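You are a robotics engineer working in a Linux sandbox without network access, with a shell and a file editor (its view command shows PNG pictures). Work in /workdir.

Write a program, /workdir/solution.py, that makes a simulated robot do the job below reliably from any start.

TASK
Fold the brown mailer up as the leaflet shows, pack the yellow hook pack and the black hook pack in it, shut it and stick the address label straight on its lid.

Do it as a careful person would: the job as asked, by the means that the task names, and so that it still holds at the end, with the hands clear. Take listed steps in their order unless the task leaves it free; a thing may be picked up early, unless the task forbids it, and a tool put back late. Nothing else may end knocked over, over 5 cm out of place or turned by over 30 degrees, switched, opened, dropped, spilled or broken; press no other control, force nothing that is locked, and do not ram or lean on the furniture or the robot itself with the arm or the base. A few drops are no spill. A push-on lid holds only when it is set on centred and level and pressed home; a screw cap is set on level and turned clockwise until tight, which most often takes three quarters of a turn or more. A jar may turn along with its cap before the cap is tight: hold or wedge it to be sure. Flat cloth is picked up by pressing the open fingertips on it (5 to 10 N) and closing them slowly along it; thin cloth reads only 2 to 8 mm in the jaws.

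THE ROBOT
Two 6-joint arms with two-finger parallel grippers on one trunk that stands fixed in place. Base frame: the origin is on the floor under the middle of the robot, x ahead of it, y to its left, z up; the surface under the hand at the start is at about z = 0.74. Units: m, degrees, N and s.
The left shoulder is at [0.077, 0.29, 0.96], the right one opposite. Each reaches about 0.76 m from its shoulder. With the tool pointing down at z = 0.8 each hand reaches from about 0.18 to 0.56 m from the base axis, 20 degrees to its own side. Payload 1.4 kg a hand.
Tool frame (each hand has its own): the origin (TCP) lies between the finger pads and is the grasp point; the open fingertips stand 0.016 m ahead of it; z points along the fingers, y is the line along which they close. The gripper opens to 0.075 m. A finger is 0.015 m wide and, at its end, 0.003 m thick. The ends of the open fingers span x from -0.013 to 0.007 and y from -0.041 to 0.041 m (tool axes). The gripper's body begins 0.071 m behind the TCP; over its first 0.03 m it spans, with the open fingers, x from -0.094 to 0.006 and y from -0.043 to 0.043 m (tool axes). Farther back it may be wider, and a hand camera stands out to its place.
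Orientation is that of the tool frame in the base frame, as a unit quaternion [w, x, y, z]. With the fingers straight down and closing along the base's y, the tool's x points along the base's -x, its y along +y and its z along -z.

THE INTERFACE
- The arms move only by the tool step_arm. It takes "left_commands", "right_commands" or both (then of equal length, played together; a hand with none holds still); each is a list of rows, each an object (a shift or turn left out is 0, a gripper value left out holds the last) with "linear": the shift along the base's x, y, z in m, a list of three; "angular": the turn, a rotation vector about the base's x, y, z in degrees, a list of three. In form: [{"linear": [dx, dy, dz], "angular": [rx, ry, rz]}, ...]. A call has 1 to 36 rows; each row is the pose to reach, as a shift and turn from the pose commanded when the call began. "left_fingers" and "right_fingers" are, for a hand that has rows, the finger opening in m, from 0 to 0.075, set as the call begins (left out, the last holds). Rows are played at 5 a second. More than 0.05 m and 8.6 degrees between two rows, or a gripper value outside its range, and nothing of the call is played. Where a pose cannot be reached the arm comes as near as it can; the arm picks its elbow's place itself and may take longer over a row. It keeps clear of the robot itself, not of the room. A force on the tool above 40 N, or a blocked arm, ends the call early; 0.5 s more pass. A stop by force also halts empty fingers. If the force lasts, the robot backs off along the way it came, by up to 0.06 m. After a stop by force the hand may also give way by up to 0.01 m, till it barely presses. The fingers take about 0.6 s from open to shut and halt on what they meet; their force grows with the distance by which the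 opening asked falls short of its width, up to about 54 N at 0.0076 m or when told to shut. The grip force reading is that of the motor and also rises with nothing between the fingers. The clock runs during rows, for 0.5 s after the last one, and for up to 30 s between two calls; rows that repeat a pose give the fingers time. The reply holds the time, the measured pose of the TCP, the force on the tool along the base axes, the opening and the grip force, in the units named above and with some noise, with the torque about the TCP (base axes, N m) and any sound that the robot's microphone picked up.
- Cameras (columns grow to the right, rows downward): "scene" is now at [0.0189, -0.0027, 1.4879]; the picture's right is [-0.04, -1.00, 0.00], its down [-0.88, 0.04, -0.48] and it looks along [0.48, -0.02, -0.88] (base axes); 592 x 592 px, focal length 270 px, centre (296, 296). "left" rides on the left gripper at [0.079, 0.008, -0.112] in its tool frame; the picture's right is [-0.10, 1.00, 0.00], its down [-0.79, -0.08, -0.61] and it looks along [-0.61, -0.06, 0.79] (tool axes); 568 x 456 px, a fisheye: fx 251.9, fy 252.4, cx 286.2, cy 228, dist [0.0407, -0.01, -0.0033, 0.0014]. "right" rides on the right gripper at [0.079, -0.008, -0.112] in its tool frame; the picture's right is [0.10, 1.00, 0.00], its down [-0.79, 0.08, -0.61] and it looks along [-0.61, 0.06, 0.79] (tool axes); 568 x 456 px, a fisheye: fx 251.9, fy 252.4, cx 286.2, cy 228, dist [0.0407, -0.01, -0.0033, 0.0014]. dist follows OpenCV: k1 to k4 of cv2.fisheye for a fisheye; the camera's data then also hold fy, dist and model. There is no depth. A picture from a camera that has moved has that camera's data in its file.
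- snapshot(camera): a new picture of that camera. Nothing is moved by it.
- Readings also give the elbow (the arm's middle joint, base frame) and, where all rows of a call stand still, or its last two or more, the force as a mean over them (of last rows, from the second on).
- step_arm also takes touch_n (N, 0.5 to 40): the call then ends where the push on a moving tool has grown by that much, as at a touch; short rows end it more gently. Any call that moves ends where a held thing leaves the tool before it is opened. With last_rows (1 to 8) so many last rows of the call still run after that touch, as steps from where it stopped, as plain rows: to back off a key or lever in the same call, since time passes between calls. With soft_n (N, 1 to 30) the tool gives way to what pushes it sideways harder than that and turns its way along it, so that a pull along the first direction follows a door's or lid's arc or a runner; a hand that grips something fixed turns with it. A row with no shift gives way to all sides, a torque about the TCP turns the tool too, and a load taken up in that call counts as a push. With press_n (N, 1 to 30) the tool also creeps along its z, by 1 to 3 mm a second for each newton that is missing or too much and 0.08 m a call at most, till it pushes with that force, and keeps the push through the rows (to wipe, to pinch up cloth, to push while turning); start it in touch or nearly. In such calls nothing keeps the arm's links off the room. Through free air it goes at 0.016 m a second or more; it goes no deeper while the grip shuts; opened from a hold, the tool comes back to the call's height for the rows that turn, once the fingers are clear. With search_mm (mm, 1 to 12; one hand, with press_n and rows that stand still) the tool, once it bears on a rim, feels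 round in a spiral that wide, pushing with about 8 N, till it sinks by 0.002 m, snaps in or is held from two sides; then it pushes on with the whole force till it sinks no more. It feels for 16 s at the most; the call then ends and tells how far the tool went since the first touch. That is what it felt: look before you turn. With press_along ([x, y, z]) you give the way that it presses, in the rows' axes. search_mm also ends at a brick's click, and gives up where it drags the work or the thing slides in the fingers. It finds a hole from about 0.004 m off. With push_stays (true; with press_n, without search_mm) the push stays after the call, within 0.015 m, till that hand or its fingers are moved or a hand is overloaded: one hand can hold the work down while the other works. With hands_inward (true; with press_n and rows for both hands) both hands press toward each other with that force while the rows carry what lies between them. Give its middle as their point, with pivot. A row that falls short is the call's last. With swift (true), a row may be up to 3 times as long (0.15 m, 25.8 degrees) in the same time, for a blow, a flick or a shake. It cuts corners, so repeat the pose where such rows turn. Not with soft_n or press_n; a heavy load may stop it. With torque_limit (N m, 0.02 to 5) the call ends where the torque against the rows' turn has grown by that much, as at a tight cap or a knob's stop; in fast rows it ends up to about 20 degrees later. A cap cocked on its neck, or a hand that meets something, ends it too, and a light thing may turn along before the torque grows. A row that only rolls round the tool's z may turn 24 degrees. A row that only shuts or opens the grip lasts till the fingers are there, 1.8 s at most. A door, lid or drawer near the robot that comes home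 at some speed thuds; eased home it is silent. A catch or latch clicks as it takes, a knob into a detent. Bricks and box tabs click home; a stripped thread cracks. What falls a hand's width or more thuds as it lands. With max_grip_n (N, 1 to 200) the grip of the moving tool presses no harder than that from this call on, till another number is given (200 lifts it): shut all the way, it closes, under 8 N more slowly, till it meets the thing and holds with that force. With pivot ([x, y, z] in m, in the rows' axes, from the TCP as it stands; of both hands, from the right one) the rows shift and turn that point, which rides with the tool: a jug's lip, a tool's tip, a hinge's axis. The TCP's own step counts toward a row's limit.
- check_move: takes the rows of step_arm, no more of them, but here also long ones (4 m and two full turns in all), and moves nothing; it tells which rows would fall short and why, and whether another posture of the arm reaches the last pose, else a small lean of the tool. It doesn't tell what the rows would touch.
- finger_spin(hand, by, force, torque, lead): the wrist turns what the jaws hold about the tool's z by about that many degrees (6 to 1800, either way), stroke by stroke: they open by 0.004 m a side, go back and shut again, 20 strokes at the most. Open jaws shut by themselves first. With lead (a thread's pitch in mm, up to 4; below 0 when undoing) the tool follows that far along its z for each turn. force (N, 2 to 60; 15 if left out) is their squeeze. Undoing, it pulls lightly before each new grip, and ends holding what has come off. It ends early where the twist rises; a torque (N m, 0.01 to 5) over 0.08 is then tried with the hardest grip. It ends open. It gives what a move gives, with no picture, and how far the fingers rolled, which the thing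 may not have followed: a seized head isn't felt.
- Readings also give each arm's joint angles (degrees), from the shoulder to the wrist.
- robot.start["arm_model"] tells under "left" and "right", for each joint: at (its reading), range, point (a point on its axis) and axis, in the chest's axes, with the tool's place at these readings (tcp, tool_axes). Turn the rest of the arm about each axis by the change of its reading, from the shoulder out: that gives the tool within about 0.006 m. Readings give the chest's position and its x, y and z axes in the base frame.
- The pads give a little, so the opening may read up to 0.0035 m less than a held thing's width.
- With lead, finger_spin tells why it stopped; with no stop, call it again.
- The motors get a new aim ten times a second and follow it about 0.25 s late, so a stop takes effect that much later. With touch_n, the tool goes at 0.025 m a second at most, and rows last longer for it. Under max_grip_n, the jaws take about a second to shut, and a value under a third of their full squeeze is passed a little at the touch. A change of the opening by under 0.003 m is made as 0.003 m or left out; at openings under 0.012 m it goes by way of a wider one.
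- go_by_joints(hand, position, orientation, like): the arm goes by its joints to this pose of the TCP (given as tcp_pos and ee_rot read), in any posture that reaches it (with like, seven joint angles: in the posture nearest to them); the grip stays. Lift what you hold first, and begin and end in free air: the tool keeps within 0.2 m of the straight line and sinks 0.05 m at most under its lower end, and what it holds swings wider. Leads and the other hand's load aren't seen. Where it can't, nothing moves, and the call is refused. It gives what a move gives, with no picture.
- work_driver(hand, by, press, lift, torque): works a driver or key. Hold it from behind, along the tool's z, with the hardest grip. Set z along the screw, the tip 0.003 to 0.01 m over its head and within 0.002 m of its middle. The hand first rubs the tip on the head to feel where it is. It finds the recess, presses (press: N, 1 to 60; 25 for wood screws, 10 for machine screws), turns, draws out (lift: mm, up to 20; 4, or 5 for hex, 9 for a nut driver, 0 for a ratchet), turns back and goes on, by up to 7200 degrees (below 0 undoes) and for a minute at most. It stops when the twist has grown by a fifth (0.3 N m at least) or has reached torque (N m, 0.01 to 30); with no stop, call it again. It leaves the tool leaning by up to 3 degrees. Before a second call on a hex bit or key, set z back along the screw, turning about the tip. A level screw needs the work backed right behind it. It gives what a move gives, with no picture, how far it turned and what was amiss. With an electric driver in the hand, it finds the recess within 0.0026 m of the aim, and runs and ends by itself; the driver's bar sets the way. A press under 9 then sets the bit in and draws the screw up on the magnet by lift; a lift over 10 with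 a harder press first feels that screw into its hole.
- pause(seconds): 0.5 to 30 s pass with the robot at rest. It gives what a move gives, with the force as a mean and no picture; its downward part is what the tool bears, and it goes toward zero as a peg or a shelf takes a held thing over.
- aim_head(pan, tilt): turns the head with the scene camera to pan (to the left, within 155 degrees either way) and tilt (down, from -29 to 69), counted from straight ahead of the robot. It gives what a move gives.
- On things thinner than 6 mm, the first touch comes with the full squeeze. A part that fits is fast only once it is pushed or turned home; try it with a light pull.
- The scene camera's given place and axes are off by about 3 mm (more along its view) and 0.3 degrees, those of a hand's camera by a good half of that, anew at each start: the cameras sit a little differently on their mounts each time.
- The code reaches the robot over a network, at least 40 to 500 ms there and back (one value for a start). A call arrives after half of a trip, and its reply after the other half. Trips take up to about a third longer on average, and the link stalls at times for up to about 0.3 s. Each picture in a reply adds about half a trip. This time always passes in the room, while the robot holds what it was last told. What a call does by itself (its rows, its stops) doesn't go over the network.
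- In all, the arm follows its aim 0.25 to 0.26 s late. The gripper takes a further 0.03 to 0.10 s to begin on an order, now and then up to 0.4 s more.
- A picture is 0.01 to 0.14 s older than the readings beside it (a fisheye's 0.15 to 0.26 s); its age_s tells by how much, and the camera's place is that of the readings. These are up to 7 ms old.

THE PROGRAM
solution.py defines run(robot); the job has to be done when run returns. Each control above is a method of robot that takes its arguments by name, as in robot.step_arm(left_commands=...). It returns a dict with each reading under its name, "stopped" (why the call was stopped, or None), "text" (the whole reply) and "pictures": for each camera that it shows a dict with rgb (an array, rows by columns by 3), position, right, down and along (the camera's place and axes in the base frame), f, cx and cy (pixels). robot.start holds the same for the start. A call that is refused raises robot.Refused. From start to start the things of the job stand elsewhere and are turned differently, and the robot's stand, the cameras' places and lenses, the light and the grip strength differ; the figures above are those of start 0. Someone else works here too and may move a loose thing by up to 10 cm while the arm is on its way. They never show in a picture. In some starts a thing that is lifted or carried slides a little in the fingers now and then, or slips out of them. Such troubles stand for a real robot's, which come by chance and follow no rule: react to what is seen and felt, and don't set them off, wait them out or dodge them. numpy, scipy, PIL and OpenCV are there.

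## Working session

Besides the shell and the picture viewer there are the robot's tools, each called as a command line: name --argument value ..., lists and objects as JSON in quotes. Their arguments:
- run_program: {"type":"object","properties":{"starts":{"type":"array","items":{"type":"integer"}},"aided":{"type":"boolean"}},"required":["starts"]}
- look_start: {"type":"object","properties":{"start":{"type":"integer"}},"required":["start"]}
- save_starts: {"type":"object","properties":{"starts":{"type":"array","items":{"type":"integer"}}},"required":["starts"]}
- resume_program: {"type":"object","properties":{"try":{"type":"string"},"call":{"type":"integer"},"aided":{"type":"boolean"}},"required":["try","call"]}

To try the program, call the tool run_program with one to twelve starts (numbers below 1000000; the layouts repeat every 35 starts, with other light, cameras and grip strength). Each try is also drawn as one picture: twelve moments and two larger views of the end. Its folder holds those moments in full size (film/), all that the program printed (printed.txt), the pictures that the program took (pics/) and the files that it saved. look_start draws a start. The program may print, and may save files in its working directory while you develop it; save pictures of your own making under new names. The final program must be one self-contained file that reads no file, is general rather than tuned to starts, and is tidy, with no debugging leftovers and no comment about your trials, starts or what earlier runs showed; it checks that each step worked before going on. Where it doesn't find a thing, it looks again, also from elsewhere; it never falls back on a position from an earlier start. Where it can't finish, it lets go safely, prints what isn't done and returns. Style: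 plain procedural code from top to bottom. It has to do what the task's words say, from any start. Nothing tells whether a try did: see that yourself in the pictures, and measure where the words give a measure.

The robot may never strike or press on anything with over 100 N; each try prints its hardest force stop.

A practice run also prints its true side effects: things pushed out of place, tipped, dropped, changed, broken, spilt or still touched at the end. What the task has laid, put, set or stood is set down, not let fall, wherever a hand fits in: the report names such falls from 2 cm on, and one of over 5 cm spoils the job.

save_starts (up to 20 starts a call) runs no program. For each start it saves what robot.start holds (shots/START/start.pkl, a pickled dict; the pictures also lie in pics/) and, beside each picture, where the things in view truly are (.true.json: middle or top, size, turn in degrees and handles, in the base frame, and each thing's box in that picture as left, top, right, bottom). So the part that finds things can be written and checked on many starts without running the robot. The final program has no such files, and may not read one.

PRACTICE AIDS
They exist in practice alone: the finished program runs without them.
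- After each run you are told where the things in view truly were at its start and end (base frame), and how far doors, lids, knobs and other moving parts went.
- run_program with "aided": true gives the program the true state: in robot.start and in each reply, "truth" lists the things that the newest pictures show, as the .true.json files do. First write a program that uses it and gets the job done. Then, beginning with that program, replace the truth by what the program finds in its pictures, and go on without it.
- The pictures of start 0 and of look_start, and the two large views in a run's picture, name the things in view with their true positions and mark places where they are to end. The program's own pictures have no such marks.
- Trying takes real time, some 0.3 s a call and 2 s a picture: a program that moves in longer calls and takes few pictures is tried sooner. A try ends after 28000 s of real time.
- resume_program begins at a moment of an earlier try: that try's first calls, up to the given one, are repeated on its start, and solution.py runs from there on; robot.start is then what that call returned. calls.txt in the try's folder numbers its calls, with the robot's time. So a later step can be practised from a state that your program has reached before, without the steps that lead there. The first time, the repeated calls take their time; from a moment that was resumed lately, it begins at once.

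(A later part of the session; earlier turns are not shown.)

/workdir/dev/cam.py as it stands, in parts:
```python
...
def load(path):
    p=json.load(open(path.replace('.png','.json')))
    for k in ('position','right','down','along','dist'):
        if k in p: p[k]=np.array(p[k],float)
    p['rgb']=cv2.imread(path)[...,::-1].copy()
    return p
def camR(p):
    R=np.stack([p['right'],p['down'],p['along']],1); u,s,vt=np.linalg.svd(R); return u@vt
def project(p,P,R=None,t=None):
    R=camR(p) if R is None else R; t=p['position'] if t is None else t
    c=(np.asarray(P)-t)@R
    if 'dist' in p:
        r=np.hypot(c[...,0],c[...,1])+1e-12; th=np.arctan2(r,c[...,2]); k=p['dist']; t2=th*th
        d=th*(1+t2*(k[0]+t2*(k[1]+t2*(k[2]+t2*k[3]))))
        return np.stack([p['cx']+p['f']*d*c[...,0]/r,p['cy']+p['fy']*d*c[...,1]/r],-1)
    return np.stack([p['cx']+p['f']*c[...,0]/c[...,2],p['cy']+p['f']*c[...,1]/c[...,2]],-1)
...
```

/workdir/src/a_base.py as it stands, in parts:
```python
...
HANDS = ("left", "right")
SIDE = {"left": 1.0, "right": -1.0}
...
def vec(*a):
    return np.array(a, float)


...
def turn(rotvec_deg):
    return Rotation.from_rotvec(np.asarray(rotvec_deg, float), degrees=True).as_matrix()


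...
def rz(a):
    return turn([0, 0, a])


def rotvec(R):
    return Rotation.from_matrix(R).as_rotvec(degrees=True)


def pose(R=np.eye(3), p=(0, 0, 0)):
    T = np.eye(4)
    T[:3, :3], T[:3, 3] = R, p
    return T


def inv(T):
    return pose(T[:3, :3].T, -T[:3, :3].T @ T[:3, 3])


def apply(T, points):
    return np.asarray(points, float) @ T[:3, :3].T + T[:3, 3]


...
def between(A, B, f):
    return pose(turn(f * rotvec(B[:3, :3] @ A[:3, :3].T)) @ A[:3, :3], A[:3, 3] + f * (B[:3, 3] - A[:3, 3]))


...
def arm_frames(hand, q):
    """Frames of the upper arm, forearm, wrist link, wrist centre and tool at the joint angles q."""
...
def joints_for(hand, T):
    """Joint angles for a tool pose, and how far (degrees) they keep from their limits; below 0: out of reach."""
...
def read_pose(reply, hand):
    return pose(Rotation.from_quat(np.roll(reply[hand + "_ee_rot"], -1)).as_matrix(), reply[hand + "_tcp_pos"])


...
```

run_program --starts '[0,7]' --aided true

```text
start 0: the program ran to its end; ended at 155 s after 94 calls; force stops 0; side effects: none; picture: runs/006_start0/film.png
truly, at the start (base frame, m): brown mailer middle [0.391, 0.018, 0.741], turned -100.0 degrees; hook pack middle [0.32, 0.259, 0.749], turned -74.0 degrees; brown mailer inside top [0.395, 0.017, 0.743], turned -100.0 degrees; hook pack middle [0.467, 0.33, 0.749], turned 12.0 degrees; address label middle [0.5, -0.372, 0.815], turned -109.0 degrees; brown mailer right front ear middle [0.287, -0.075, 0.741], turned to -0.0 degrees (shut 90.0, open 0.0); brown mailer right outer wall middle [0.37, -0.099, 0.741], turned to -0.0 degrees (shut 90.0, open 0.0); brown mailer right wall top middle [0.364, -0.133, 0.741], turned to 0.0 degrees (shut 90.0, open 0.0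); brown mailer right inner wall middle [0.358, -0.165, 0.741], turned to 0.0 degrees (shut 90.0, open 0.0); brown mailer front wall middle [0.306, 0.033, 0.741], turned to 0.0 degrees (shut 90.0, open 0.0); brown mailer right back ear middle [0.456, -0.106, 0.741], turned to 0.0 degrees (shut 90.0, open 0.0); brown mailer left front ear middle [0.327, 0.141, 0.741], turned to -0.0 degrees (shut 90.0, open 0.0); brown mailer back wall middle [0.477, 0.002, 0.741], turned to -0.0 degrees (shut 90.0, open 0.0); brown mailer left outer wall middle [0.413, 0.135, 0.741], turned to -0.0 degrees (shut 90.0, open 0.0); brown mailer left wall top middle [0.419, 0.168, 0.741], turned to 0.0 degrees (shut 90.0, open 0.0); brown mailer left inner wall middle [0.425, 0.201, 0.741], turned to 0.0 degrees (shut 90.0, open 0.0)
truly, at the end (base frame, m): brown mailer middle [0.391, 0.018, 0.741], turned -100.0 degrees; hook pack middle [0.32, 0.259, 0.749], turned -74.0 degrees; brown mailer inside top [0.395, 0.017, 0.743], turned -100.0 degrees; hook pack middle [0.467, 0.33, 0.749], turned 12.0 degrees; address label middle [0.5, -0.372, 0.815], turned -109.0 degrees; door lever middle [0.089, 0.464, 1.021], turned to -0.0 degrees (shut 0.0, open 40.0); brown mailer right inner wall middle [0.358, -0.165, 0.741], turned to 0.0 degrees (shut 90.0, open 0.0); brown mailer left inner wall middle [0.425, 0.201, 0.741], turned to 0.0 degrees (shut 90.0, open 0.0); brown mailer left front ear middle [0.327, 0.141, 0.741], turned to -0.0 degrees (shut 90.0, open 0.0); brown mailer left wall top middle [0.419, 0.168, 0.741], turned to 0.0 degrees (shut 90.0, open 0.0); brown mailer right wall top middle [0.364, -0.133, 0.741], turned to 0.0 degrees (shut 90.0, open 0.0); label feeder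 middle [0.538, -0.385, 0.777], turned -109.0 degrees; brown mailer left outer wall middle [0.413, 0.135, 0.741], turned to -0.0 degrees (shut 90.0, open 0.0); brown mailer right outer wall middle [0.37, -0.099, 0.741], turned to -0.0 degrees (shut 90.0, open 0.0); brown mailer right front ear middle [0.287, -0.075, 0.741], turned to -0.0 degrees (shut 90.0, open 0.0); brown mailer right back ear middle [0.456, -0.106, 0.741], turned to 0.0 degrees (shut 90.0, open 0.0)
truly, parts that move: brown mailer right front ear turns from 90 (shut) to 0 (open) degrees: -0 at the start, -0 to -0 on the way, -0 at the end; brown mailer right outer wall turns from 90 (shut) to 0 (open) degrees: -0 at the start, -0 to -0 on the way, -0 at the end; brown mailer right wall top turns from 90 (shut) to 0 (open) degrees: 0 at the start, 0 to 0 on the way, 0 at the end; brown mailer right inner wall turns from 90 (shut) to 0 (open) degrees: 0 at the start, 0 to 0 on the way, 0 at the end; brown mailer front wall turns from 90 (shut) to 0 (open) degrees: 0 at the start, 0 to 0 on the way, 0 at the end; brown mailer right back ear turns from 90 (shut) to 0 (open) degrees: 0 at the start, 0 to 0 on the way, 0 at the end; brown mailer left front ear turns from 90 (shut) to 0 (open) degrees: -0 at the start, -0 to -0 on the way, -0 at the end; brown mailer back wall turns from 90 (shut) to 0 (open) degrees: -0 at the start, -0 to -0 on the way, -0 at the end

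start 7: the program ran to its end; ended at 158 s after 94 calls; force stops 0; side effects: none; picture: runs/006_start7/film.png
truly, at the start (base frame, m): brown mailer middle [0.339, 0.011, 0.741], turned -110.0 degrees; hook pack middle [0.362, 0.328, 0.749], turned -90.0 degrees; brown mailer inside top [0.343, 0.009, 0.743], turned -110.0 degrees; hook pack middle [0.536, 0.249, 0.749], turned -139.0 degrees; address label middle [0.555, -0.267, 0.815], turned -111.0 degrees; brown mailer left inner wall middle [0.401, 0.186, 0.741], turned to 0.0 degrees (shut 90.0, open 0.0); brown mailer left wall top middle [0.39, 0.155, 0.741], turned to 0.0 degrees (shut 90.0, open 0.0); brown mailer left front ear middle [0.295, 0.143, 0.741], turned to -0.0 degrees (shut 90.0, open 0.0); brown mailer left outer wall middle [0.379, 0.123, 0.741], turned to -0.0 degrees (shut 90.0, open 0.0); brown mailer right outer wall middle [0.299, -0.101, 0.741], turned to -0.0 degrees (shut 90.0, open 0.0); brown mailer right wall top middle [0.287, -0.133, 0.741], turned to 0.0 degrees (shut 90.0, open 0.0); brown mailer right inner wall middle [0.276, -0.165, 0.741], turned to 0.0 degrees (shut 90.0, open 0.0); brown mailer right back ear middle [0.383, -0.122, 0.741], turned to 0.0 degrees (shut 90.0, open 0.0); brown mailer right front ear middle [0.221, -0.064, 0.741], turned to -0.0 degrees (shut 90.0, open 0.0); brown mailer left back ear middle [0.456, 0.085, 0.741], turned to 0.0 degrees (shut 90.0, open 0.0); brown mailer back wall middle [0.421, -0.019, 0.741], turned to -0.0 degrees (shut 90.0, open 0.0)
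truly, at the end (base frame, m): brown mailer middle [0.339, 0.011, 0.741], turned -110.0 degrees; hook pack middle [0.362, 0.328, 0.749], turned -90.0 degrees; brown mailer inside top [0.343, 0.009, 0.743], turned -110.0 degrees; hook pack middle [0.536, 0.249, 0.749], turned -139.0 degrees; address label middle [0.555, -0.267, 0.815], turned -111.0 degrees; door lever middle [0.089, 0.464, 1.021], turned to -0.0 degrees (shut 0.0, open 40.0); brown mailer right inner wall middle [0.276, -0.165, 0.741], turned to 0.0 degrees (shut 90.0, open 0.0); brown mailer left inner wall middle [0.401, 0.186, 0.741], turned to 0.0 degrees (shut 90.0, open 0.0); brown mailer left front ear middle [0.295, 0.143, 0.741], turned to -0.0 degrees (shut 90.0, open 0.0); brown mailer right wall top middle [0.287, -0.133, 0.741], turned to 0.0 degrees (shut 90.0, open 0.0); brown mailer left wall top middle [0.39, 0.155, 0.741], turned to 0.0 degrees (shut 90.0, open 0.0); brown mailer right back ear middle [0.383, -0.122, 0.741], turned to 0.0 degrees (shut 90.0, open 0.0); brown mailer right outer wall middle [0.299, -0.101, 0.741], turned to -0.0 degrees (shut 90.0, open 0.0); brown mailer left outer wall middle [0.379, 0.123, 0.741], turned to -0.0 degrees (shut 90.0, open 0.0); brown mailer right lid wing middle [0.468, -0.141, 0.741], turned to 0.0 degrees (shut 90.0, open 0.0); label feeder middle [0.593, -0.281, 0.777], turned -111.0 degrees
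truly, parts that move: brown mailer left inner wall turns from 90 (shut) to 0 (open) degrees: 0 at the start, 0 to 0 on the way, 0 at the end; brown mailer left wall top turns from 90 (shut) to 0 (open) degrees: 0 at the start, 0 to 0 on the way, 0 at the end; brown mailer left front ear turns from 90 (shut) to 0 (open) degrees: -0 at the start, -0 to -0 on the way, -0 at the end; brown mailer left outer wall turns from 90 (shut) to 0 (open) degrees: -0 at the start, -0 to -0 on the way, -0 at the end; brown mailer right outer wall turns from 90 (shut) to 0 (open) degrees: -0 at the start, -0 to -0 on the way, -0 at the end; brown mailer right wall top turns from 90 (shut) to 0 (open) degrees: 0 at the start, 0 to 0 on the way, 0 at the end; brown mailer right inner wall turns from 90 (shut) to 0 (open) degrees: 0 at the start, 0 to 0 on the way, 0 at the end; brown mailer right back ear turns from 90 (shut) to 0 (open) degrees: 0 at the start, 0 to 0 on the way, 0 at the end
```

```bash
cd /workdir; cat > dev/fitcal.py <<'E'
import sys,pickle; sys.path.insert(0,'src'); sys.path.insert(0,'dev')
from a_base import *
from cam import project,camR,rectify,rays
from scipy.ndimage import map_coordinates
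np.set_printoptions(precision=2,suppress=True,linewidth=170)
HALF=np.array([(-117.5,12),(-117.5,85),(-115.5,85),(-115.5,115),(-100,138),(-63,138),(-57.5,138),(-57.5,149),(-53,149),(-50,216),(50,216),(53,149),(57.5,149),(57.5,138),(63,138),(100,138),(115.5,115),(115.5,85),(119,83),(130,102),(145,114),(168,128),(202,129),(220,78),(227.5,73),(267,73),(278,69),(282,58),(282,0)])/1000
def outline(step=0.004):
    P=[];N=[];I=[]
    for s in (1,-1):
        H=HALF*[1,s]
        for i,(a,b) in enumerate(zip(H[:-1],H[1:])):
            L=np.linalg.norm(b-a)
            if L<0.012: continue
            d=(b-a)/L
            for t in np.arange(0.004,L-0.003,step):
                P.append(np.r_[a+d*t,0.003]);N.append([-d[1]*s,d[0]*s,0]);I.append(i)
    return np.array(P),np.array(N),np.array(I)
P0,N0,I0=outline()
def measure(pic,C,rng):
    im=cv2.GaussianBlur(pic['rgb'].astype(np.float32),(0,0),0.8)
    uv=project(pic,P0,C[:3,:3],C[:3,3]); tg=project(pic,P0+1e-4*np.cross(N0,[0,0,1]),C[:3,:3],C[:3,3])-uv
    n=np.c_[-tg[:,1],tg[:,0]]; n/=np.linalg.norm(n,axis=1,keepdims=True)
    n*=np.sign(np.sum(n*(project(pic,P0+1e-4*N0,C[:3,:3],C[:3,3])-uv),1))[:,None]
    ts=np.arange(-rng-6,rng+6.1,0.5); X=uv[:,None]+ts[None,:,None]*n[:,None]
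    V=cv2.remap(im,X[...,0].astype(np.float32),X[...,1].astype(np.float32),cv2.INTER_LINEAR)
    ch=(V[...,0]-V[...,1])/(V.sum(-1)+30)
    g=V[:,10:-14,0]-V[:,14:-10,0]
    ok=(ch[:,4:-20]>0.025)&(ch[:,24:]<-0.06)
    g=np.where(ok,g,0); k=g.argmax(1); i=np.arange(len(k))
    good=(g[i,k]>12)&(k>0)&(k<g.shape[1]-1); k=np.clip(k,1,g.shape[1]-2)
    a,b,c=g[i,k-1],g[i,k],g[i,k+1]; good&=(a>0)&(c>0)
    t=ts[12+k]+0.25*(a-c)/np.minimum(a-2*b+c,-1e-6)
    return good,uv+t[:,None]*n,n
def fit(pic,C):
    for rng in (40,30,20,12,6,4,3):
        good,q,n=measure(pic,C,rng)
        if good.sum()<25: return None,0,0
        def upd(x): return pose(turn(x[:3])@C[:3,:3],C[:3,3]+x[3:]/1000)
        def res(x):
            D=upd(x); return np.r_[np.sum((project(pic,P0[good],D[:3,:3],D[:3,3])-q[good])*n[good],1),x*(0.5 if rng>15 else 0.02)]
        r=least_squares(res,np.zeros(6),loss='cauchy',f_scale=rng/4); C=upd(r.x)
    return C,good,r.fun[:-6]
if __name__=='__main__':
  for s,c,yaw in ((0,(0.3913,0.018),-10.3),(7,(0.339,0.011),-19.6)):
    data=pickle.load(open(f'runs/006_start{s}/cal.pkl','rb')); B=pose(rz(yaw),(*c,0.74)); out=[];acc={}
    for r in data[1:]:
        h=r['hand'];pic=r['pictures'][h]; C0=pose(camR(pic),pic['position'])
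        C,good,res=fit(pic,inv(B)@C0)
        if C is None: print('fail');continue
        T=read_pose(r,h); Tt=B@C@inv(C0)@T
        print(h,good.sum(),round(np.median(abs(res)),2),'dR',rotvec(Tt[:3,:3]@T[:3,:3].T),'dp',1000*(Tt[:3,3]-T[:3,3]),'cmd',1000*(T[:3,3]-r['cmd'][:3,3]),'dq',joints_for(h,Tt)[0]-joints_for(h,T)[0]) if s==0 else 0
        out.append((h,T,Tt,good.sum(),np.median(abs(res)),r['cmd'],C))
        for i,e in zip(I0[good],res): acc.setdefault(i,[]).append(e)
    pickle.dump(out,open(f'dev/cal{s}.pkl','wb'))
    print({int(i):round(float(np.median(v)),2) for i,v in sorted(acc.items())})
E
python3 dev/fitcal.py
```

```text
Traceback (most recent call last):
  File "/workdir/dev/fitcal.py", line 50, in <module>
    T=read_pose(r,h); Tt=B@C@inv(C0)@T
  File "/workdir/src/a_base.py", line 110, in read_pose
    return pose(Rotation.from_quat(np.roll(reply[hand + "_ee_rot"], -1)).as_matrix(), reply[hand + "_tcp_pos"])
                                           ~~~~~^^^^^^^^^^^^^^^^^^
KeyError: 'left_ee_rot'
```

```bash
cd /workdir; python3 - <<'E'
s=open('dev/fitcal.py').read()
s=s.replace("T=read_pose(r,h);","st=pickle.load(open(f'shots/{s}/start.pkl','rb')); sp=st['pictures'][h]; T=C0@inv(pose(camR(sp),sp['position']))@read_pose(st,h);")
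open('dev/fitcal.py','w').write(s)
E
python3 dev/fitcal.py; python3 -c "
import pickle
d=pickle.load(open('runs/006_start0/cal.pkl','rb'));print(d[1].keys(),d[1]['text'])"
```

```text
left 131 0.25 dR [2.82 7.71 2.26] dp [ 7.94 20.76 -2.29] cmd [0.4  3.45 0.9 ] dq [-4.33  6.09 -7.46  9.69 -0.95 -2.19]
left 212 0.3 dR [4.63 5.81 1.85] dp [ 10.59  23.44 -10.23] cmd [-0.87  1.   -3.79] dq [-3.53  6.09 -7.45  8.35 -1.14 -1.66]
left 227 0.31 dR [4.86 5.26 2.22] dp [10.58 22.76 -3.82] cmd [ 2.36 -2.52  0.83] dq [-3.68  5.48 -6.31  7.8  -0.37 -1.59]
left 176 0.31 dR [2.49 6.74 1.15] dp [  2.7   13.82 -16.42] cmd [-0.5  -1.58  7.54] dq [-1.97  6.44 -9.03  9.64 -1.24 -0.41]
left 156 0.3 dR [2.63 6.82 1.41] dp [  1.55  14.79 -14.56] cmd [-1.19 -0.79 -3.06] dq [-2.04  6.33 -8.69  9.61 -0.98 -0.37]
left 138 0.22 dR [3.16 7.86 2.34] dp [ 9.4  22.17 -3.58] cmd [ 1.    1.38 -3.71] dq [-4.56  6.38 -7.48  9.77 -1.   -2.39]
left 142 0.42 dR [2.19 7.35 1.55] dp [ 9.07 12.66 -1.  ] cmd [ 0.85 -1.93 -0.61] dq [-2.21  6.47 -9.72 11.26  0.31 -0.67]
left 225 0.29 dR [5.76 5.79 1.93] dp [ 10.92  29.35 -13.  ] cmd [-1.89  1.69 -5.19] dq [-4.09  4.95 -5.28  8.16 -0.64 -2.15]
left 119 0.26 dR [3.27 6.99 1.93] dp [ 6.39 17.97 -2.24] cmd [1.92 1.67 2.66] dq [ -2.55   7.17 -11.14  11.89   0.25  -0.6 ]
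left 160 0.47 dR [3.33 7.02 1.81] dp [  5.89  23.33 -12.57] cmd [-0.27  0.73 -4.25] dq [-3.48  6.11 -7.54  8.92 -0.96 -1.59]
left 147 0.27 dR [4.84 5.95 1.97] dp [ 5.4  22.39 -7.1 ] cmd [1.42 1.77 2.85] dq [ -2.62  10.8  -17.66  14.7   -0.27  -0.69]
left 161 0.37 dR [3.9  7.23 1.16] dp [  7.91  23.58 -20.03] cmd [-3.61  0.25 -5.7 ] dq [-3.13  6.14 -8.35 10.94 -1.13 -1.8 ]
left 195 0.29 dR [2.13 7.31 1.85] dp [5.11 7.43 3.18] cmd [ 2.32 -5.31  1.05] dq [ -1.27  11.4  -20.01  15.91   0.02   0.69]
left 200 0.27 dR [3.42 6.85 1.7 ] dp [ 3.98 17.98 -9.61] cmd [ 0.08  0.   -4.14] dq [-2.81  6.56 -8.15  9.22 -1.02 -1.06]
left 113 0.18 dR [2.39 7.85 1.65] dp [ 6.81 12.8  -4.34] cmd [-1.56  0.69 -4.61] dq [-2.18  6.65 -9.5  11.28  0.13 -0.56]
left 148 0.32 dR [1.08 7.5  1.59] dp [ 1.6   9.59 -4.59] cmd [-0.31  0.11  1.91] dq [ -1.17   7.61 -13.19  12.92   0.1    0.5 ]
left 124 0.26 dR [3.24 5.49 1.78] dp [ 9.06 18.02 -9.55] cmd [-1.55 -0.09 -4.97] dq [ -2.62   6.7  -10.65  10.13  -0.79  -0.72]
left 128 0.25 dR [1.92 7.53 0.92] dp [  3.19  19.53 -22.15] cmd [-2.71 -2.45 -7.25] dq [-2.72  6.47 -8.98  9.87 -1.87 -1.25]
left 232 0.45 dR [1.33 7.97 1.37] dp [ 4.35  9.5  -8.11] cmd [-0.42  0.33  1.17] dq [ -1.33   9.92 -16.08  14.2   -0.33   0.07]
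left 169 0.28 dR [5.85 8.45 1.42] dp [ 15.66  21.55 -17.51] cmd [-0.85  1.46 -3.11] dq [ -3.83   7.96 -10.09  13.39  -1.48  -2.42]
left 173 0.24 dR [2.88 6.96 1.97] dp [ 2.43 10.95  0.67] cmd [-0.77 -1.11 -3.62] dq [-2.07  5.99 -8.41 10.02 -0.28 -0.18]
left 197 0.27 dR [5.81 4.76 1.68] dp [ 15.39  30.69 -13.04] cmd [-0.93 -0.6   4.31] dq [-3.92  4.71 -5.47  7.66 -1.05 -2.2 ]
right 255 0.31 dR [-2.67 -1.78  2.46] dp [-1.31 -1.71 -0.  ] cmd [ 1.77 -0.53  6.53] dq [ 0.92 -0.2  -0.96  1.51  2.7  -2.39]
right 198 0.32 dR [-2.05 -1.18  3.53] dp [-2.16 -0.3   1.48] cmd [0.18 0.58 4.02] dq [ 0.93  0.09 -0.75  0.68  2.37 -2.59]
right 160 0.32 dR [-1.7  -1.71  3.89] dp [-3.19  1.53 -0.11] cmd [-0.46  5.52  5.14] dq [ 1.15  0.58 -1.79  1.03  2.61 -2.52]
right 196 0.33 dR [-1.83 -1.24  3.9 ] dp [-3.09  1.74  0.42] cmd [-2.27  0.74 -1.67] dq [ 1.12  0.64 -1.83  1.31  2.35 -2.68]
right 192 0.42 dR [-2.23 -0.99  3.59] dp [-3.36  1.2   1.33] cmd [-4.13  0.93 -3.66] dq [ 1.34  0.03 -0.82  0.95  2.37 -2.31]
right 178 0.34 dR [-1.68 -1.    3.72] dp [-0.32  2.3   0.97] cmd [-1.2  -1.76  2.6 ] dq [ 1.08  1.22 -3.09  1.97  2.27 -2.38]
right 227 0.37 dR [-1.86 -1.56  3.07] dp [ 2.4  -6.    0.79] cmd [-0.15 -3.31 -5.52] dq [ 0.33 -0.11 -0.39  0.91  2.23 -2.95]
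right 201 0.3 dR [-2.45 -2.37  2.  ] dp [-1.46 -4.42 -2.74] cmd [-0.29 -3.74 -5.47] dq [ 0.7  -0.51  0.38  0.5   2.61 -2.62]
right 234 0.38 dR [-2.19 -1.38  3.58] dp [-2.65 -0.11  1.05] cmd [-2.44  0.41 -4.95] dq [ 1.35 -0.02 -0.83  1.09  2.56 -2.26]
right 178 0.35 dR [-2.01 -1.08  3.28] dp [ 4.58 -2.76  5.52] cmd [-0.15  0.41 -4.01] dq [ 0.35 -0.23 -0.24  0.7   2.03 -3.04]
right 150 0.38 dR [-0.11 -0.46  4.  ] dp [ 6.01 -1.57  6.26] cmd [0.62 1.58 3.78] dq [ 0.25 -0.73 -0.23  0.16  1.59 -3.47]
right 223 0.42 dR [-2.42 -1.7   2.91] dp [-2.3  -2.28 -1.16] cmd [-1.03 -1.05 -5.44] dq [ 0.93  0.14 -0.64  1.03  2.51 -2.5 ]
right 196 0.33 dR [-2.48 -1.63  3.58] dp [-3.94  1.96 -0.12] cmd [-1.18  1.81  0.1 ] dq [ 1.34  0.45 -1.43  1.37  2.8  -2.43]
right 172 0.33 dR [-2.87 -1.43  2.5 ] dp [-1.5  -1.49  0.85] cmd [ 2.09 -0.23  4.42] dq [ 1.08  0.16 -0.56  0.87  2.79 -2.01]
right 173 0.3 dR [-1.5  -1.6   3.32] dp [ 6.06 -4.23  1.28] cmd [ 2.16  0.64 -5.8 ] dq [ 0.27  0.4  -1.16  0.99  2.44 -2.88]
right 139 0.41 dR [-3.45 -0.49  2.26] dp [-5.21  4.04  1.21] cmd [-2.62  1.21  3.31] dq [ 1.62  0.24 -1.03  1.58  2.85 -1.76]
right 216 0.43 dR [-2.78 -1.26  2.69] dp [-2.61 -1.85  0.43] cmd [  0.24  -3.76 -10.28] dq [ 1.04  0.1  -0.4   0.82  2.49 -2.25]
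right 162 0.42 dR [-2.94 -1.22  2.47] dp [-3.61  1.33 -0.13] cmd [-2.29  1.56 -3.13] dq [ 1.35 -0.57 -0.1   0.83  2.52 -2.26]
right 193 0.36 dR [-2.7  -1.03  2.89] dp [ 2.24 -3.15  4.79] cmd [0.59 0.11 4.24] dq [ 0.48  0.3  -1.04  1.35  1.97 -2.96]
right 210 0.34 dR [-1.93 -1.42  3.42] dp [-2.59  0.38 -1.13] cmd [-2.5   0.02 -7.66] dq [ 0.96  0.9  -2.21  1.85  2.37 -2.56]
right 219 0.31 dR [-2.14 -1.    3.49] dp [-1.43 -1.94  1.41] cmd [-1.77  2.75 -4.09] dq [ 1.   -0.08 -0.49  0.87  2.2  -2.64]
right 204 0.34 dR [-3.16 -1.57  2.15] dp [-2.95 -1.43 -0.37] cmd [ 0.19 -0.96 -3.25] dq [ 1.14 -0.4  -0.24  1.02  2.67 -2.48]
{0: -0.03, 2: 0.78, 3: 1.04, 4: -0.06, 8: -0.46, 9: 0.01, 10: -0.61, 14: 0.23, 15: 0.92, 16: 0.67, 18: 0.41, 19: -0.08, 20: -1.09, 21: -0.38, 22: -0.13, 24: 0.22, 27: 0.14}
{0: -0.0, 2: 0.74, 3: 1.05, 4: -0.09, 8: -0.38, 9: 0.01, 10: -0.57, 14: 0.25, 15: 0.92, 16: 0.61, 18: 0.43, 19: -0.12, 20: -1.05, 21: -0.36, 22: -0.19, 24: 0.29, 27: 0.05}
dict_keys(['stopped', 'text', 'taken', 'truth', 'pictures', 'cmd', 'hand']) taken
```

```bash
cd /workdir; cat > dev/errmodel.py <<'E'
import sys,pickle; sys.path.insert(0,'src'); sys.path.insert(0,'dev')
from a_base import *
np.set_printoptions(precision=1,suppress=True,linewidth=170)
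def small(x): return pose(turn(x[:3]),np.array(x[3:6])/1000)
def grav(h,q):
    sh,el,lk,wr,tl=arm_frames(h,q)
    ms=[(1.0,apply(sh,[0,0,0.13])),(1.0,apply(el,[0.12,0,0.05])),(0.5,lk[:3,3]),(0.4,wr[:3,3]),(0.7,apply(wr,[0,0,-0.08]))]
    ax=[(sh[:3,3],sh[:3,1],0),(el[:3,3],el[:3,1],1),(lk[:3,3],lk[:3,1],3),(wr[:3,3],SIDE[h]*lk[:3,0],4)]
    return np.array([sum(np.cross(p-o,[0,0,-9.81*m])@a for m,p in ms[k:]) for o,a,k in ax])
def model(h,q,dirn,x):
    dq=x[:6].copy(); g=grav(h,q); dq[1:5]+=x[18:22]*g; dq+=x[22:28]*dirn; dq+=x[28:34]*(q-vec(30,40,80,60,90,0))/100
    Bs=pose(p=(0.06,0.3*SIDE[h],0.96))
    return Bs@small(x[6:12])@inv(Bs)@arm_frames(h,q+dq)[-1]@small(x[12:18])
for s in (0,7):
  D=pickle.load(open(f'dev/cal{s}.pkl','rb'))
  for h in HANDS:
    d=[e for e in D if e[0]==h]; Q=[joints_for(h,e[1])[0] for e in d]; dirs=[np.sign(joints_for(h,e[5])[0]-q) for e,q in zip(d,Q)]
    for name,idx in (('joints',range(6)),('base+tool',range(6,18)),('j+base',range(12)),('j+tool',list(range(6))+list(range(12,18))),('j+b+t',range(18)),('jbt+g',range(22)),('jbt+g+bl',range(28)),('jbt+g+scale',list(range(22))+list(range(28,34)))):
        idx=list(idx)
        def res(y):
            x=np.zeros(34);x[idx]=y;o=[]
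            for e,q,dr in zip(d,Q,dirs):
                T=model(h,q,dr,x);o.append(np.r_[rotvec(T[:3,:3]@e[2][:3,:3].T)*3,1000*(T[:3,3]-e[2][:3,3])])
            return np.r_[np.ravel(o),y*0.1]
        r=least_squares(res,np.zeros(len(idx)));o=r.fun[:-len(idx)].reshape(-1,6)
        print(s,h,name,'rms deg %.2f mm %.2f max %.1f'%(np.sqrt((o[:,:3]**2).sum(1).mean())/3,np.sqrt((o[:,3:]**2).sum(1).mean()),np.linalg.norm(o[:,3:],axis=1).max()),r.x if name in('j+b+t','jbt+g','jbt+g+bl') else '')
E
python3 dev/errmodel.py
```

```text
0 left joints rms deg 1.16 mm 8.88 max 15.5 
0 left base+tool rms deg 1.70 mm 8.93 max 13.8 
0 left j+base rms deg 0.76 mm 3.96 max 7.8 
0 left j+tool rms deg 1.07 mm 7.96 max 14.3 
0 left j+b+t rms deg 0.69 mm 2.81 max 5.2 [-0.2  2.  -0.7  6.7 -1.5  0.6  0.3 -0.6  0.2 26.6  4.9 -1.  -0.3 -0.2 -0.8 -3.3  0.2  1.5]
0 left jbt+g rms deg 0.62 mm 2.57 max 5.4 [-0.2  4.3 -3.1  6.  -1.6  0.7 -0.2 -1.2  0.2 25.8  6.3  7.1 -0.4 -0.2 -0.8 -3.6  0.2  5.4 -0.1  0.5  0.5  2.5]
0 left jbt+g+bl rms deg 0.58 mm 2.30 max 5.5 [-0.3  4.1 -3.4  6.2 -1.6  0.6  0.1 -0.8  0.3 24.2  6.   6.9 -0.4 -0.2 -0.8 -3.7  0.3  5.  -0.1  0.4  0.6  2.  -0.2 -0.1 -0.1  0.   0.   0.1]
0 left jbt+g+scale rms deg 0.56 mm 2.16 max 5.8 
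0 right joints rms deg 0.47 mm 3.11 max 5.5 
0 right base+tool rms deg 0.64 mm 2.47 max 4.5 
0 right j+base rms deg 0.52 mm 2.43 max 4.7 
0 right j+tool rms deg 0.43 mm 1.81 max 3.5 
0 right j+b+t rms deg 0.43 mm 1.38 max 2.6 [ 0.4  0.7  0.2 -0.   2.1 -2.   0.1 -0.5  0.4  3.8  1.3 -0.2 -0.1 -0.3 -0.7  2.7 -1.7 -5.4]
0 right jbt+g rms deg 0.39 mm 1.32 max 2.4 [ 0.4 -0.3  0.7  0.3  2.1 -1.9  0.4 -0.8  0.4  4.5  1.9 -1.3 -0.1 -0.3 -0.7  2.5 -1.6 -2.9  0.1 -0.1  0.6  1.8]
0 right jbt+g+bl rms deg 0.35 mm 1.02 max 2.0 [ 0.4 -0.9  0.5  0.4  2.1 -1.8  0.1 -0.4  0.4  3.9  1.5 -1.6 -0.1 -0.2 -0.8  2.3 -1.3 -3.4  0.1 -0.1  0.7  1.4 -0.1 -0.1 -0.  -0.  -0.  -0. ]
0 right jbt+g+scale rms deg 0.36 mm 1.28 max 2.3 
7 left joints rms deg 0.57 mm 3.53 max 5.9 
7 left base+tool rms deg 1.30 mm 6.05 max 9.6 
7 left j+base rms deg 0.54 mm 2.84 max 5.2 
7 left j+tool rms deg 0.54 mm 2.77 max 4.0 
7 left j+b+t rms deg 0.49 mm 1.88 max 3.5 [ 0.6  0.7  0.8 -0.9  4.1 -2.2 -0.2 -0.8 -0.6  1.4 -6.5 -1.1  0.2 -0.4  0.2 -0.7  2.6 -2.7]
7 left jbt+g rms deg 0.44 mm 1.51 max 3.0 [ 0.6 -1.2  1.  -0.6  4.1 -2.2 -0.3 -0.9 -0.6  2.8 -7.3 -3.   0.1 -0.3  0.1 -1.2  2.7 -0.5  0.1  0.   0.7  1.2]
7 left jbt+g+bl rms deg 0.38 mm 1.28 max 2.9 [ 0.6 -0.2 -0.  -0.9  4.1 -2.2  0.1 -0.4 -0.6  1.2 -5.5  0.6  0.1 -0.3  0.  -1.1  2.8 -0.6  0.   0.2  0.7  0.7 -0.2 -0.1 -0.  -0.   0.   0. ]
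7 left jbt+g+scale rms deg 0.38 mm 1.49 max 3.1 
7 right joints rms deg 0.51 mm 2.39 max 3.7 
7 right base+tool rms deg 0.58 mm 2.33 max 5.0 
7 right j+base rms deg 0.52 mm 2.00 max 4.1 
7 right j+tool rms deg 0.48 mm 1.96 max 4.3 
7 right j+b+t rms deg 0.51 mm 1.57 max 4.3 [-0.   0.3  0.4 -1.2 -1.1  0.2 -0.3 -0.3 -0.  -0.6 -3.5  1.4  0.  -0.2  0.2  1.6 -0.  -2. ]
7 right jbt+g rms deg 0.44 mm 1.43 max 4.0 [-0.1  0.5 -0.  -0.9 -1.2  0.2  0.1 -0.9 -0.1 -0.7 -3.2  2.2 -0.1 -0.2  0.1  1.5  0.2  0.7  0.   0.1  0.8  1.9]
7 right jbt+g+bl rms deg 0.43 mm 1.39 max 4.3 [-0.1  0.4 -0.  -0.9 -1.1  0.2  0.  -0.7 -0.1 -1.  -3.3  2.4 -0.1 -0.2  0.   1.5  0.3  0.4  0.   0.1  0.9  1.7 -0.  -0.   0.   0.  -0.  -0.1]
7 right jbt+g+scale rms deg 0.44 mm 1.41 max 3.9 
```

```bash
cd /workdir; cat > dev/fric.py <<'E'
import sys,pickle; sys.path.insert(0,'src'); sys.path.insert(0,'dev')
from a_base import *
import matplotlib; matplotlib.use('Agg'); import matplotlib.pyplot as plt
fig,ax=plt.subplots(4,6,figsize=(18,10))
for a,(s,h) in zip(ax,[(0,'left'),(0,'right'),(7,'left'),(7,'right')]):
    d=[e for e in pickle.load(open(f'dev/cal{s}.pkl','rb')) if e[0]==h]
    for p,e in zip(d[:-1],d[1:]):
        qc=joints_for(h,e[5])[0]; err=qc-joints_for(h,e[1])[0]; v=qc-joints_for(h,between(p[5],e[5],0.85))[0]
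        for j in range(6): a[j].plot(v[j],err[j],'b.');a[j].grid(True)
plt.tight_layout();plt.savefig('dev/m.png',dpi=70)
E
python3 dev/fric.py
```

```text
Traceback (most recent call last):
  File "/workdir/dev/fric.py", line 3, in <module>
    import matplotlib; matplotlib.use('Agg'); import matplotlib.pyplot as plt
    ^^^^^^^^^^^^^^^^^
ModuleNotFoundError: No module named 'matplotlib'
```

```bash
cd /workdir; cat > dev/fric.py <<'E'
import sys,pickle; sys.path.insert(0,'src'); sys.path.insert(0,'dev')
from a_base import *
np.set_printoptions(precision=2,suppress=True,linewidth=170)
for (s,h) in [(0,'left'),(0,'right'),(7,'left'),(7,'right')]:
    d=[e for e in pickle.load(open(f'dev/cal{s}.pkl','rb')) if e[0]==h];E=[];V=[]
    for p,e in zip(d[:-1],d[1:]):
        qc=joints_for(h,e[5])[0]; E.append(qc-joints_for(h,e[1])[0]); V.append(qc-joints_for(h,between(p[5],e[5],0.85))[0])
    E=np.array(E);V=np.array(V);o=[]
    for j in range(6):
        A=np.c_[np.ones(len(V)),np.clip(V[:,j]/0.5,-1,1)];c=np.linalg.lstsq(A,E[:,j],rcond=None)[0];o.append([*c,np.std(E[:,j]-A@c)])
    print(s,h,'bias',np.array(o)[:,0],'fric',np.array(o)[:,1],'res',np.array(o)[:,2])
k=np.argsort(V[:,1]);print(np.c_[V[k,1],E[k,1]].T)
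k=np.argsort(V[:,3]);print(np.c_[V[k,3],E[k,3]].T)
E
python3 dev/fric.py
```

```text
0 left bias [-0.07 -0.2   0.03 -0.   -0.07 -0.07] fric [0.14 0.71 0.44 0.53 0.31 0.41] res [0.15 0.36 0.47 0.38 0.14 0.21]
0 right bias [-0.06 -0.14 -0.01 -0.04 -0.03 -0.05] fric [0.27 0.65 0.2  0.2  0.36 0.35] res [0.14 0.54 0.72 0.42 0.12 0.19]
7 left bias [-0.03 -0.03 -0.2   0.05 -0.14 -0.04] fric [0.16 0.74 0.42 0.36 0.34 0.31] res [0.1  0.33 0.32 0.32 0.17 0.14]
7 right bias [-0.   -0.19  0.1  -0.08 -0.    0.04] fric [0.2  0.67 0.36 0.26 0.37 0.39] res [0.08 0.22 0.21 0.17 0.15 0.14]
[[-7.09 -3.34 -3.24 -3.19 -3.06 -2.99 -2.7  -2.3  -1.78 -1.7  -0.07  0.36  1.    1.13  1.32  1.63  2.34  4.25  4.76  4.97  7.95]
 [-0.98 -0.78 -1.   -0.69 -0.73 -0.71 -0.73 -1.04 -0.85 -0.75 -0.75 -0.18  0.2   0.23  0.72  0.52  0.48  0.73  0.73  0.72  0.61]]
[[-9.15 -8.58 -8.06 -7.03 -6.83 -4.49 -2.53 -2.48 -1.65 -1.21 -1.14  0.35  0.64  0.81  1.67  1.88  5.5   5.52  5.84  7.62 10.04]
 [-0.66 -0.51 -0.37 -0.21 -0.3  -0.5  -0.25 -0.29 -0.02 -0.33 -0.38  0.05  0.1  -0.01  0.55 -0.1   0.14  0.23  0.33  0.16  0.26]]
```

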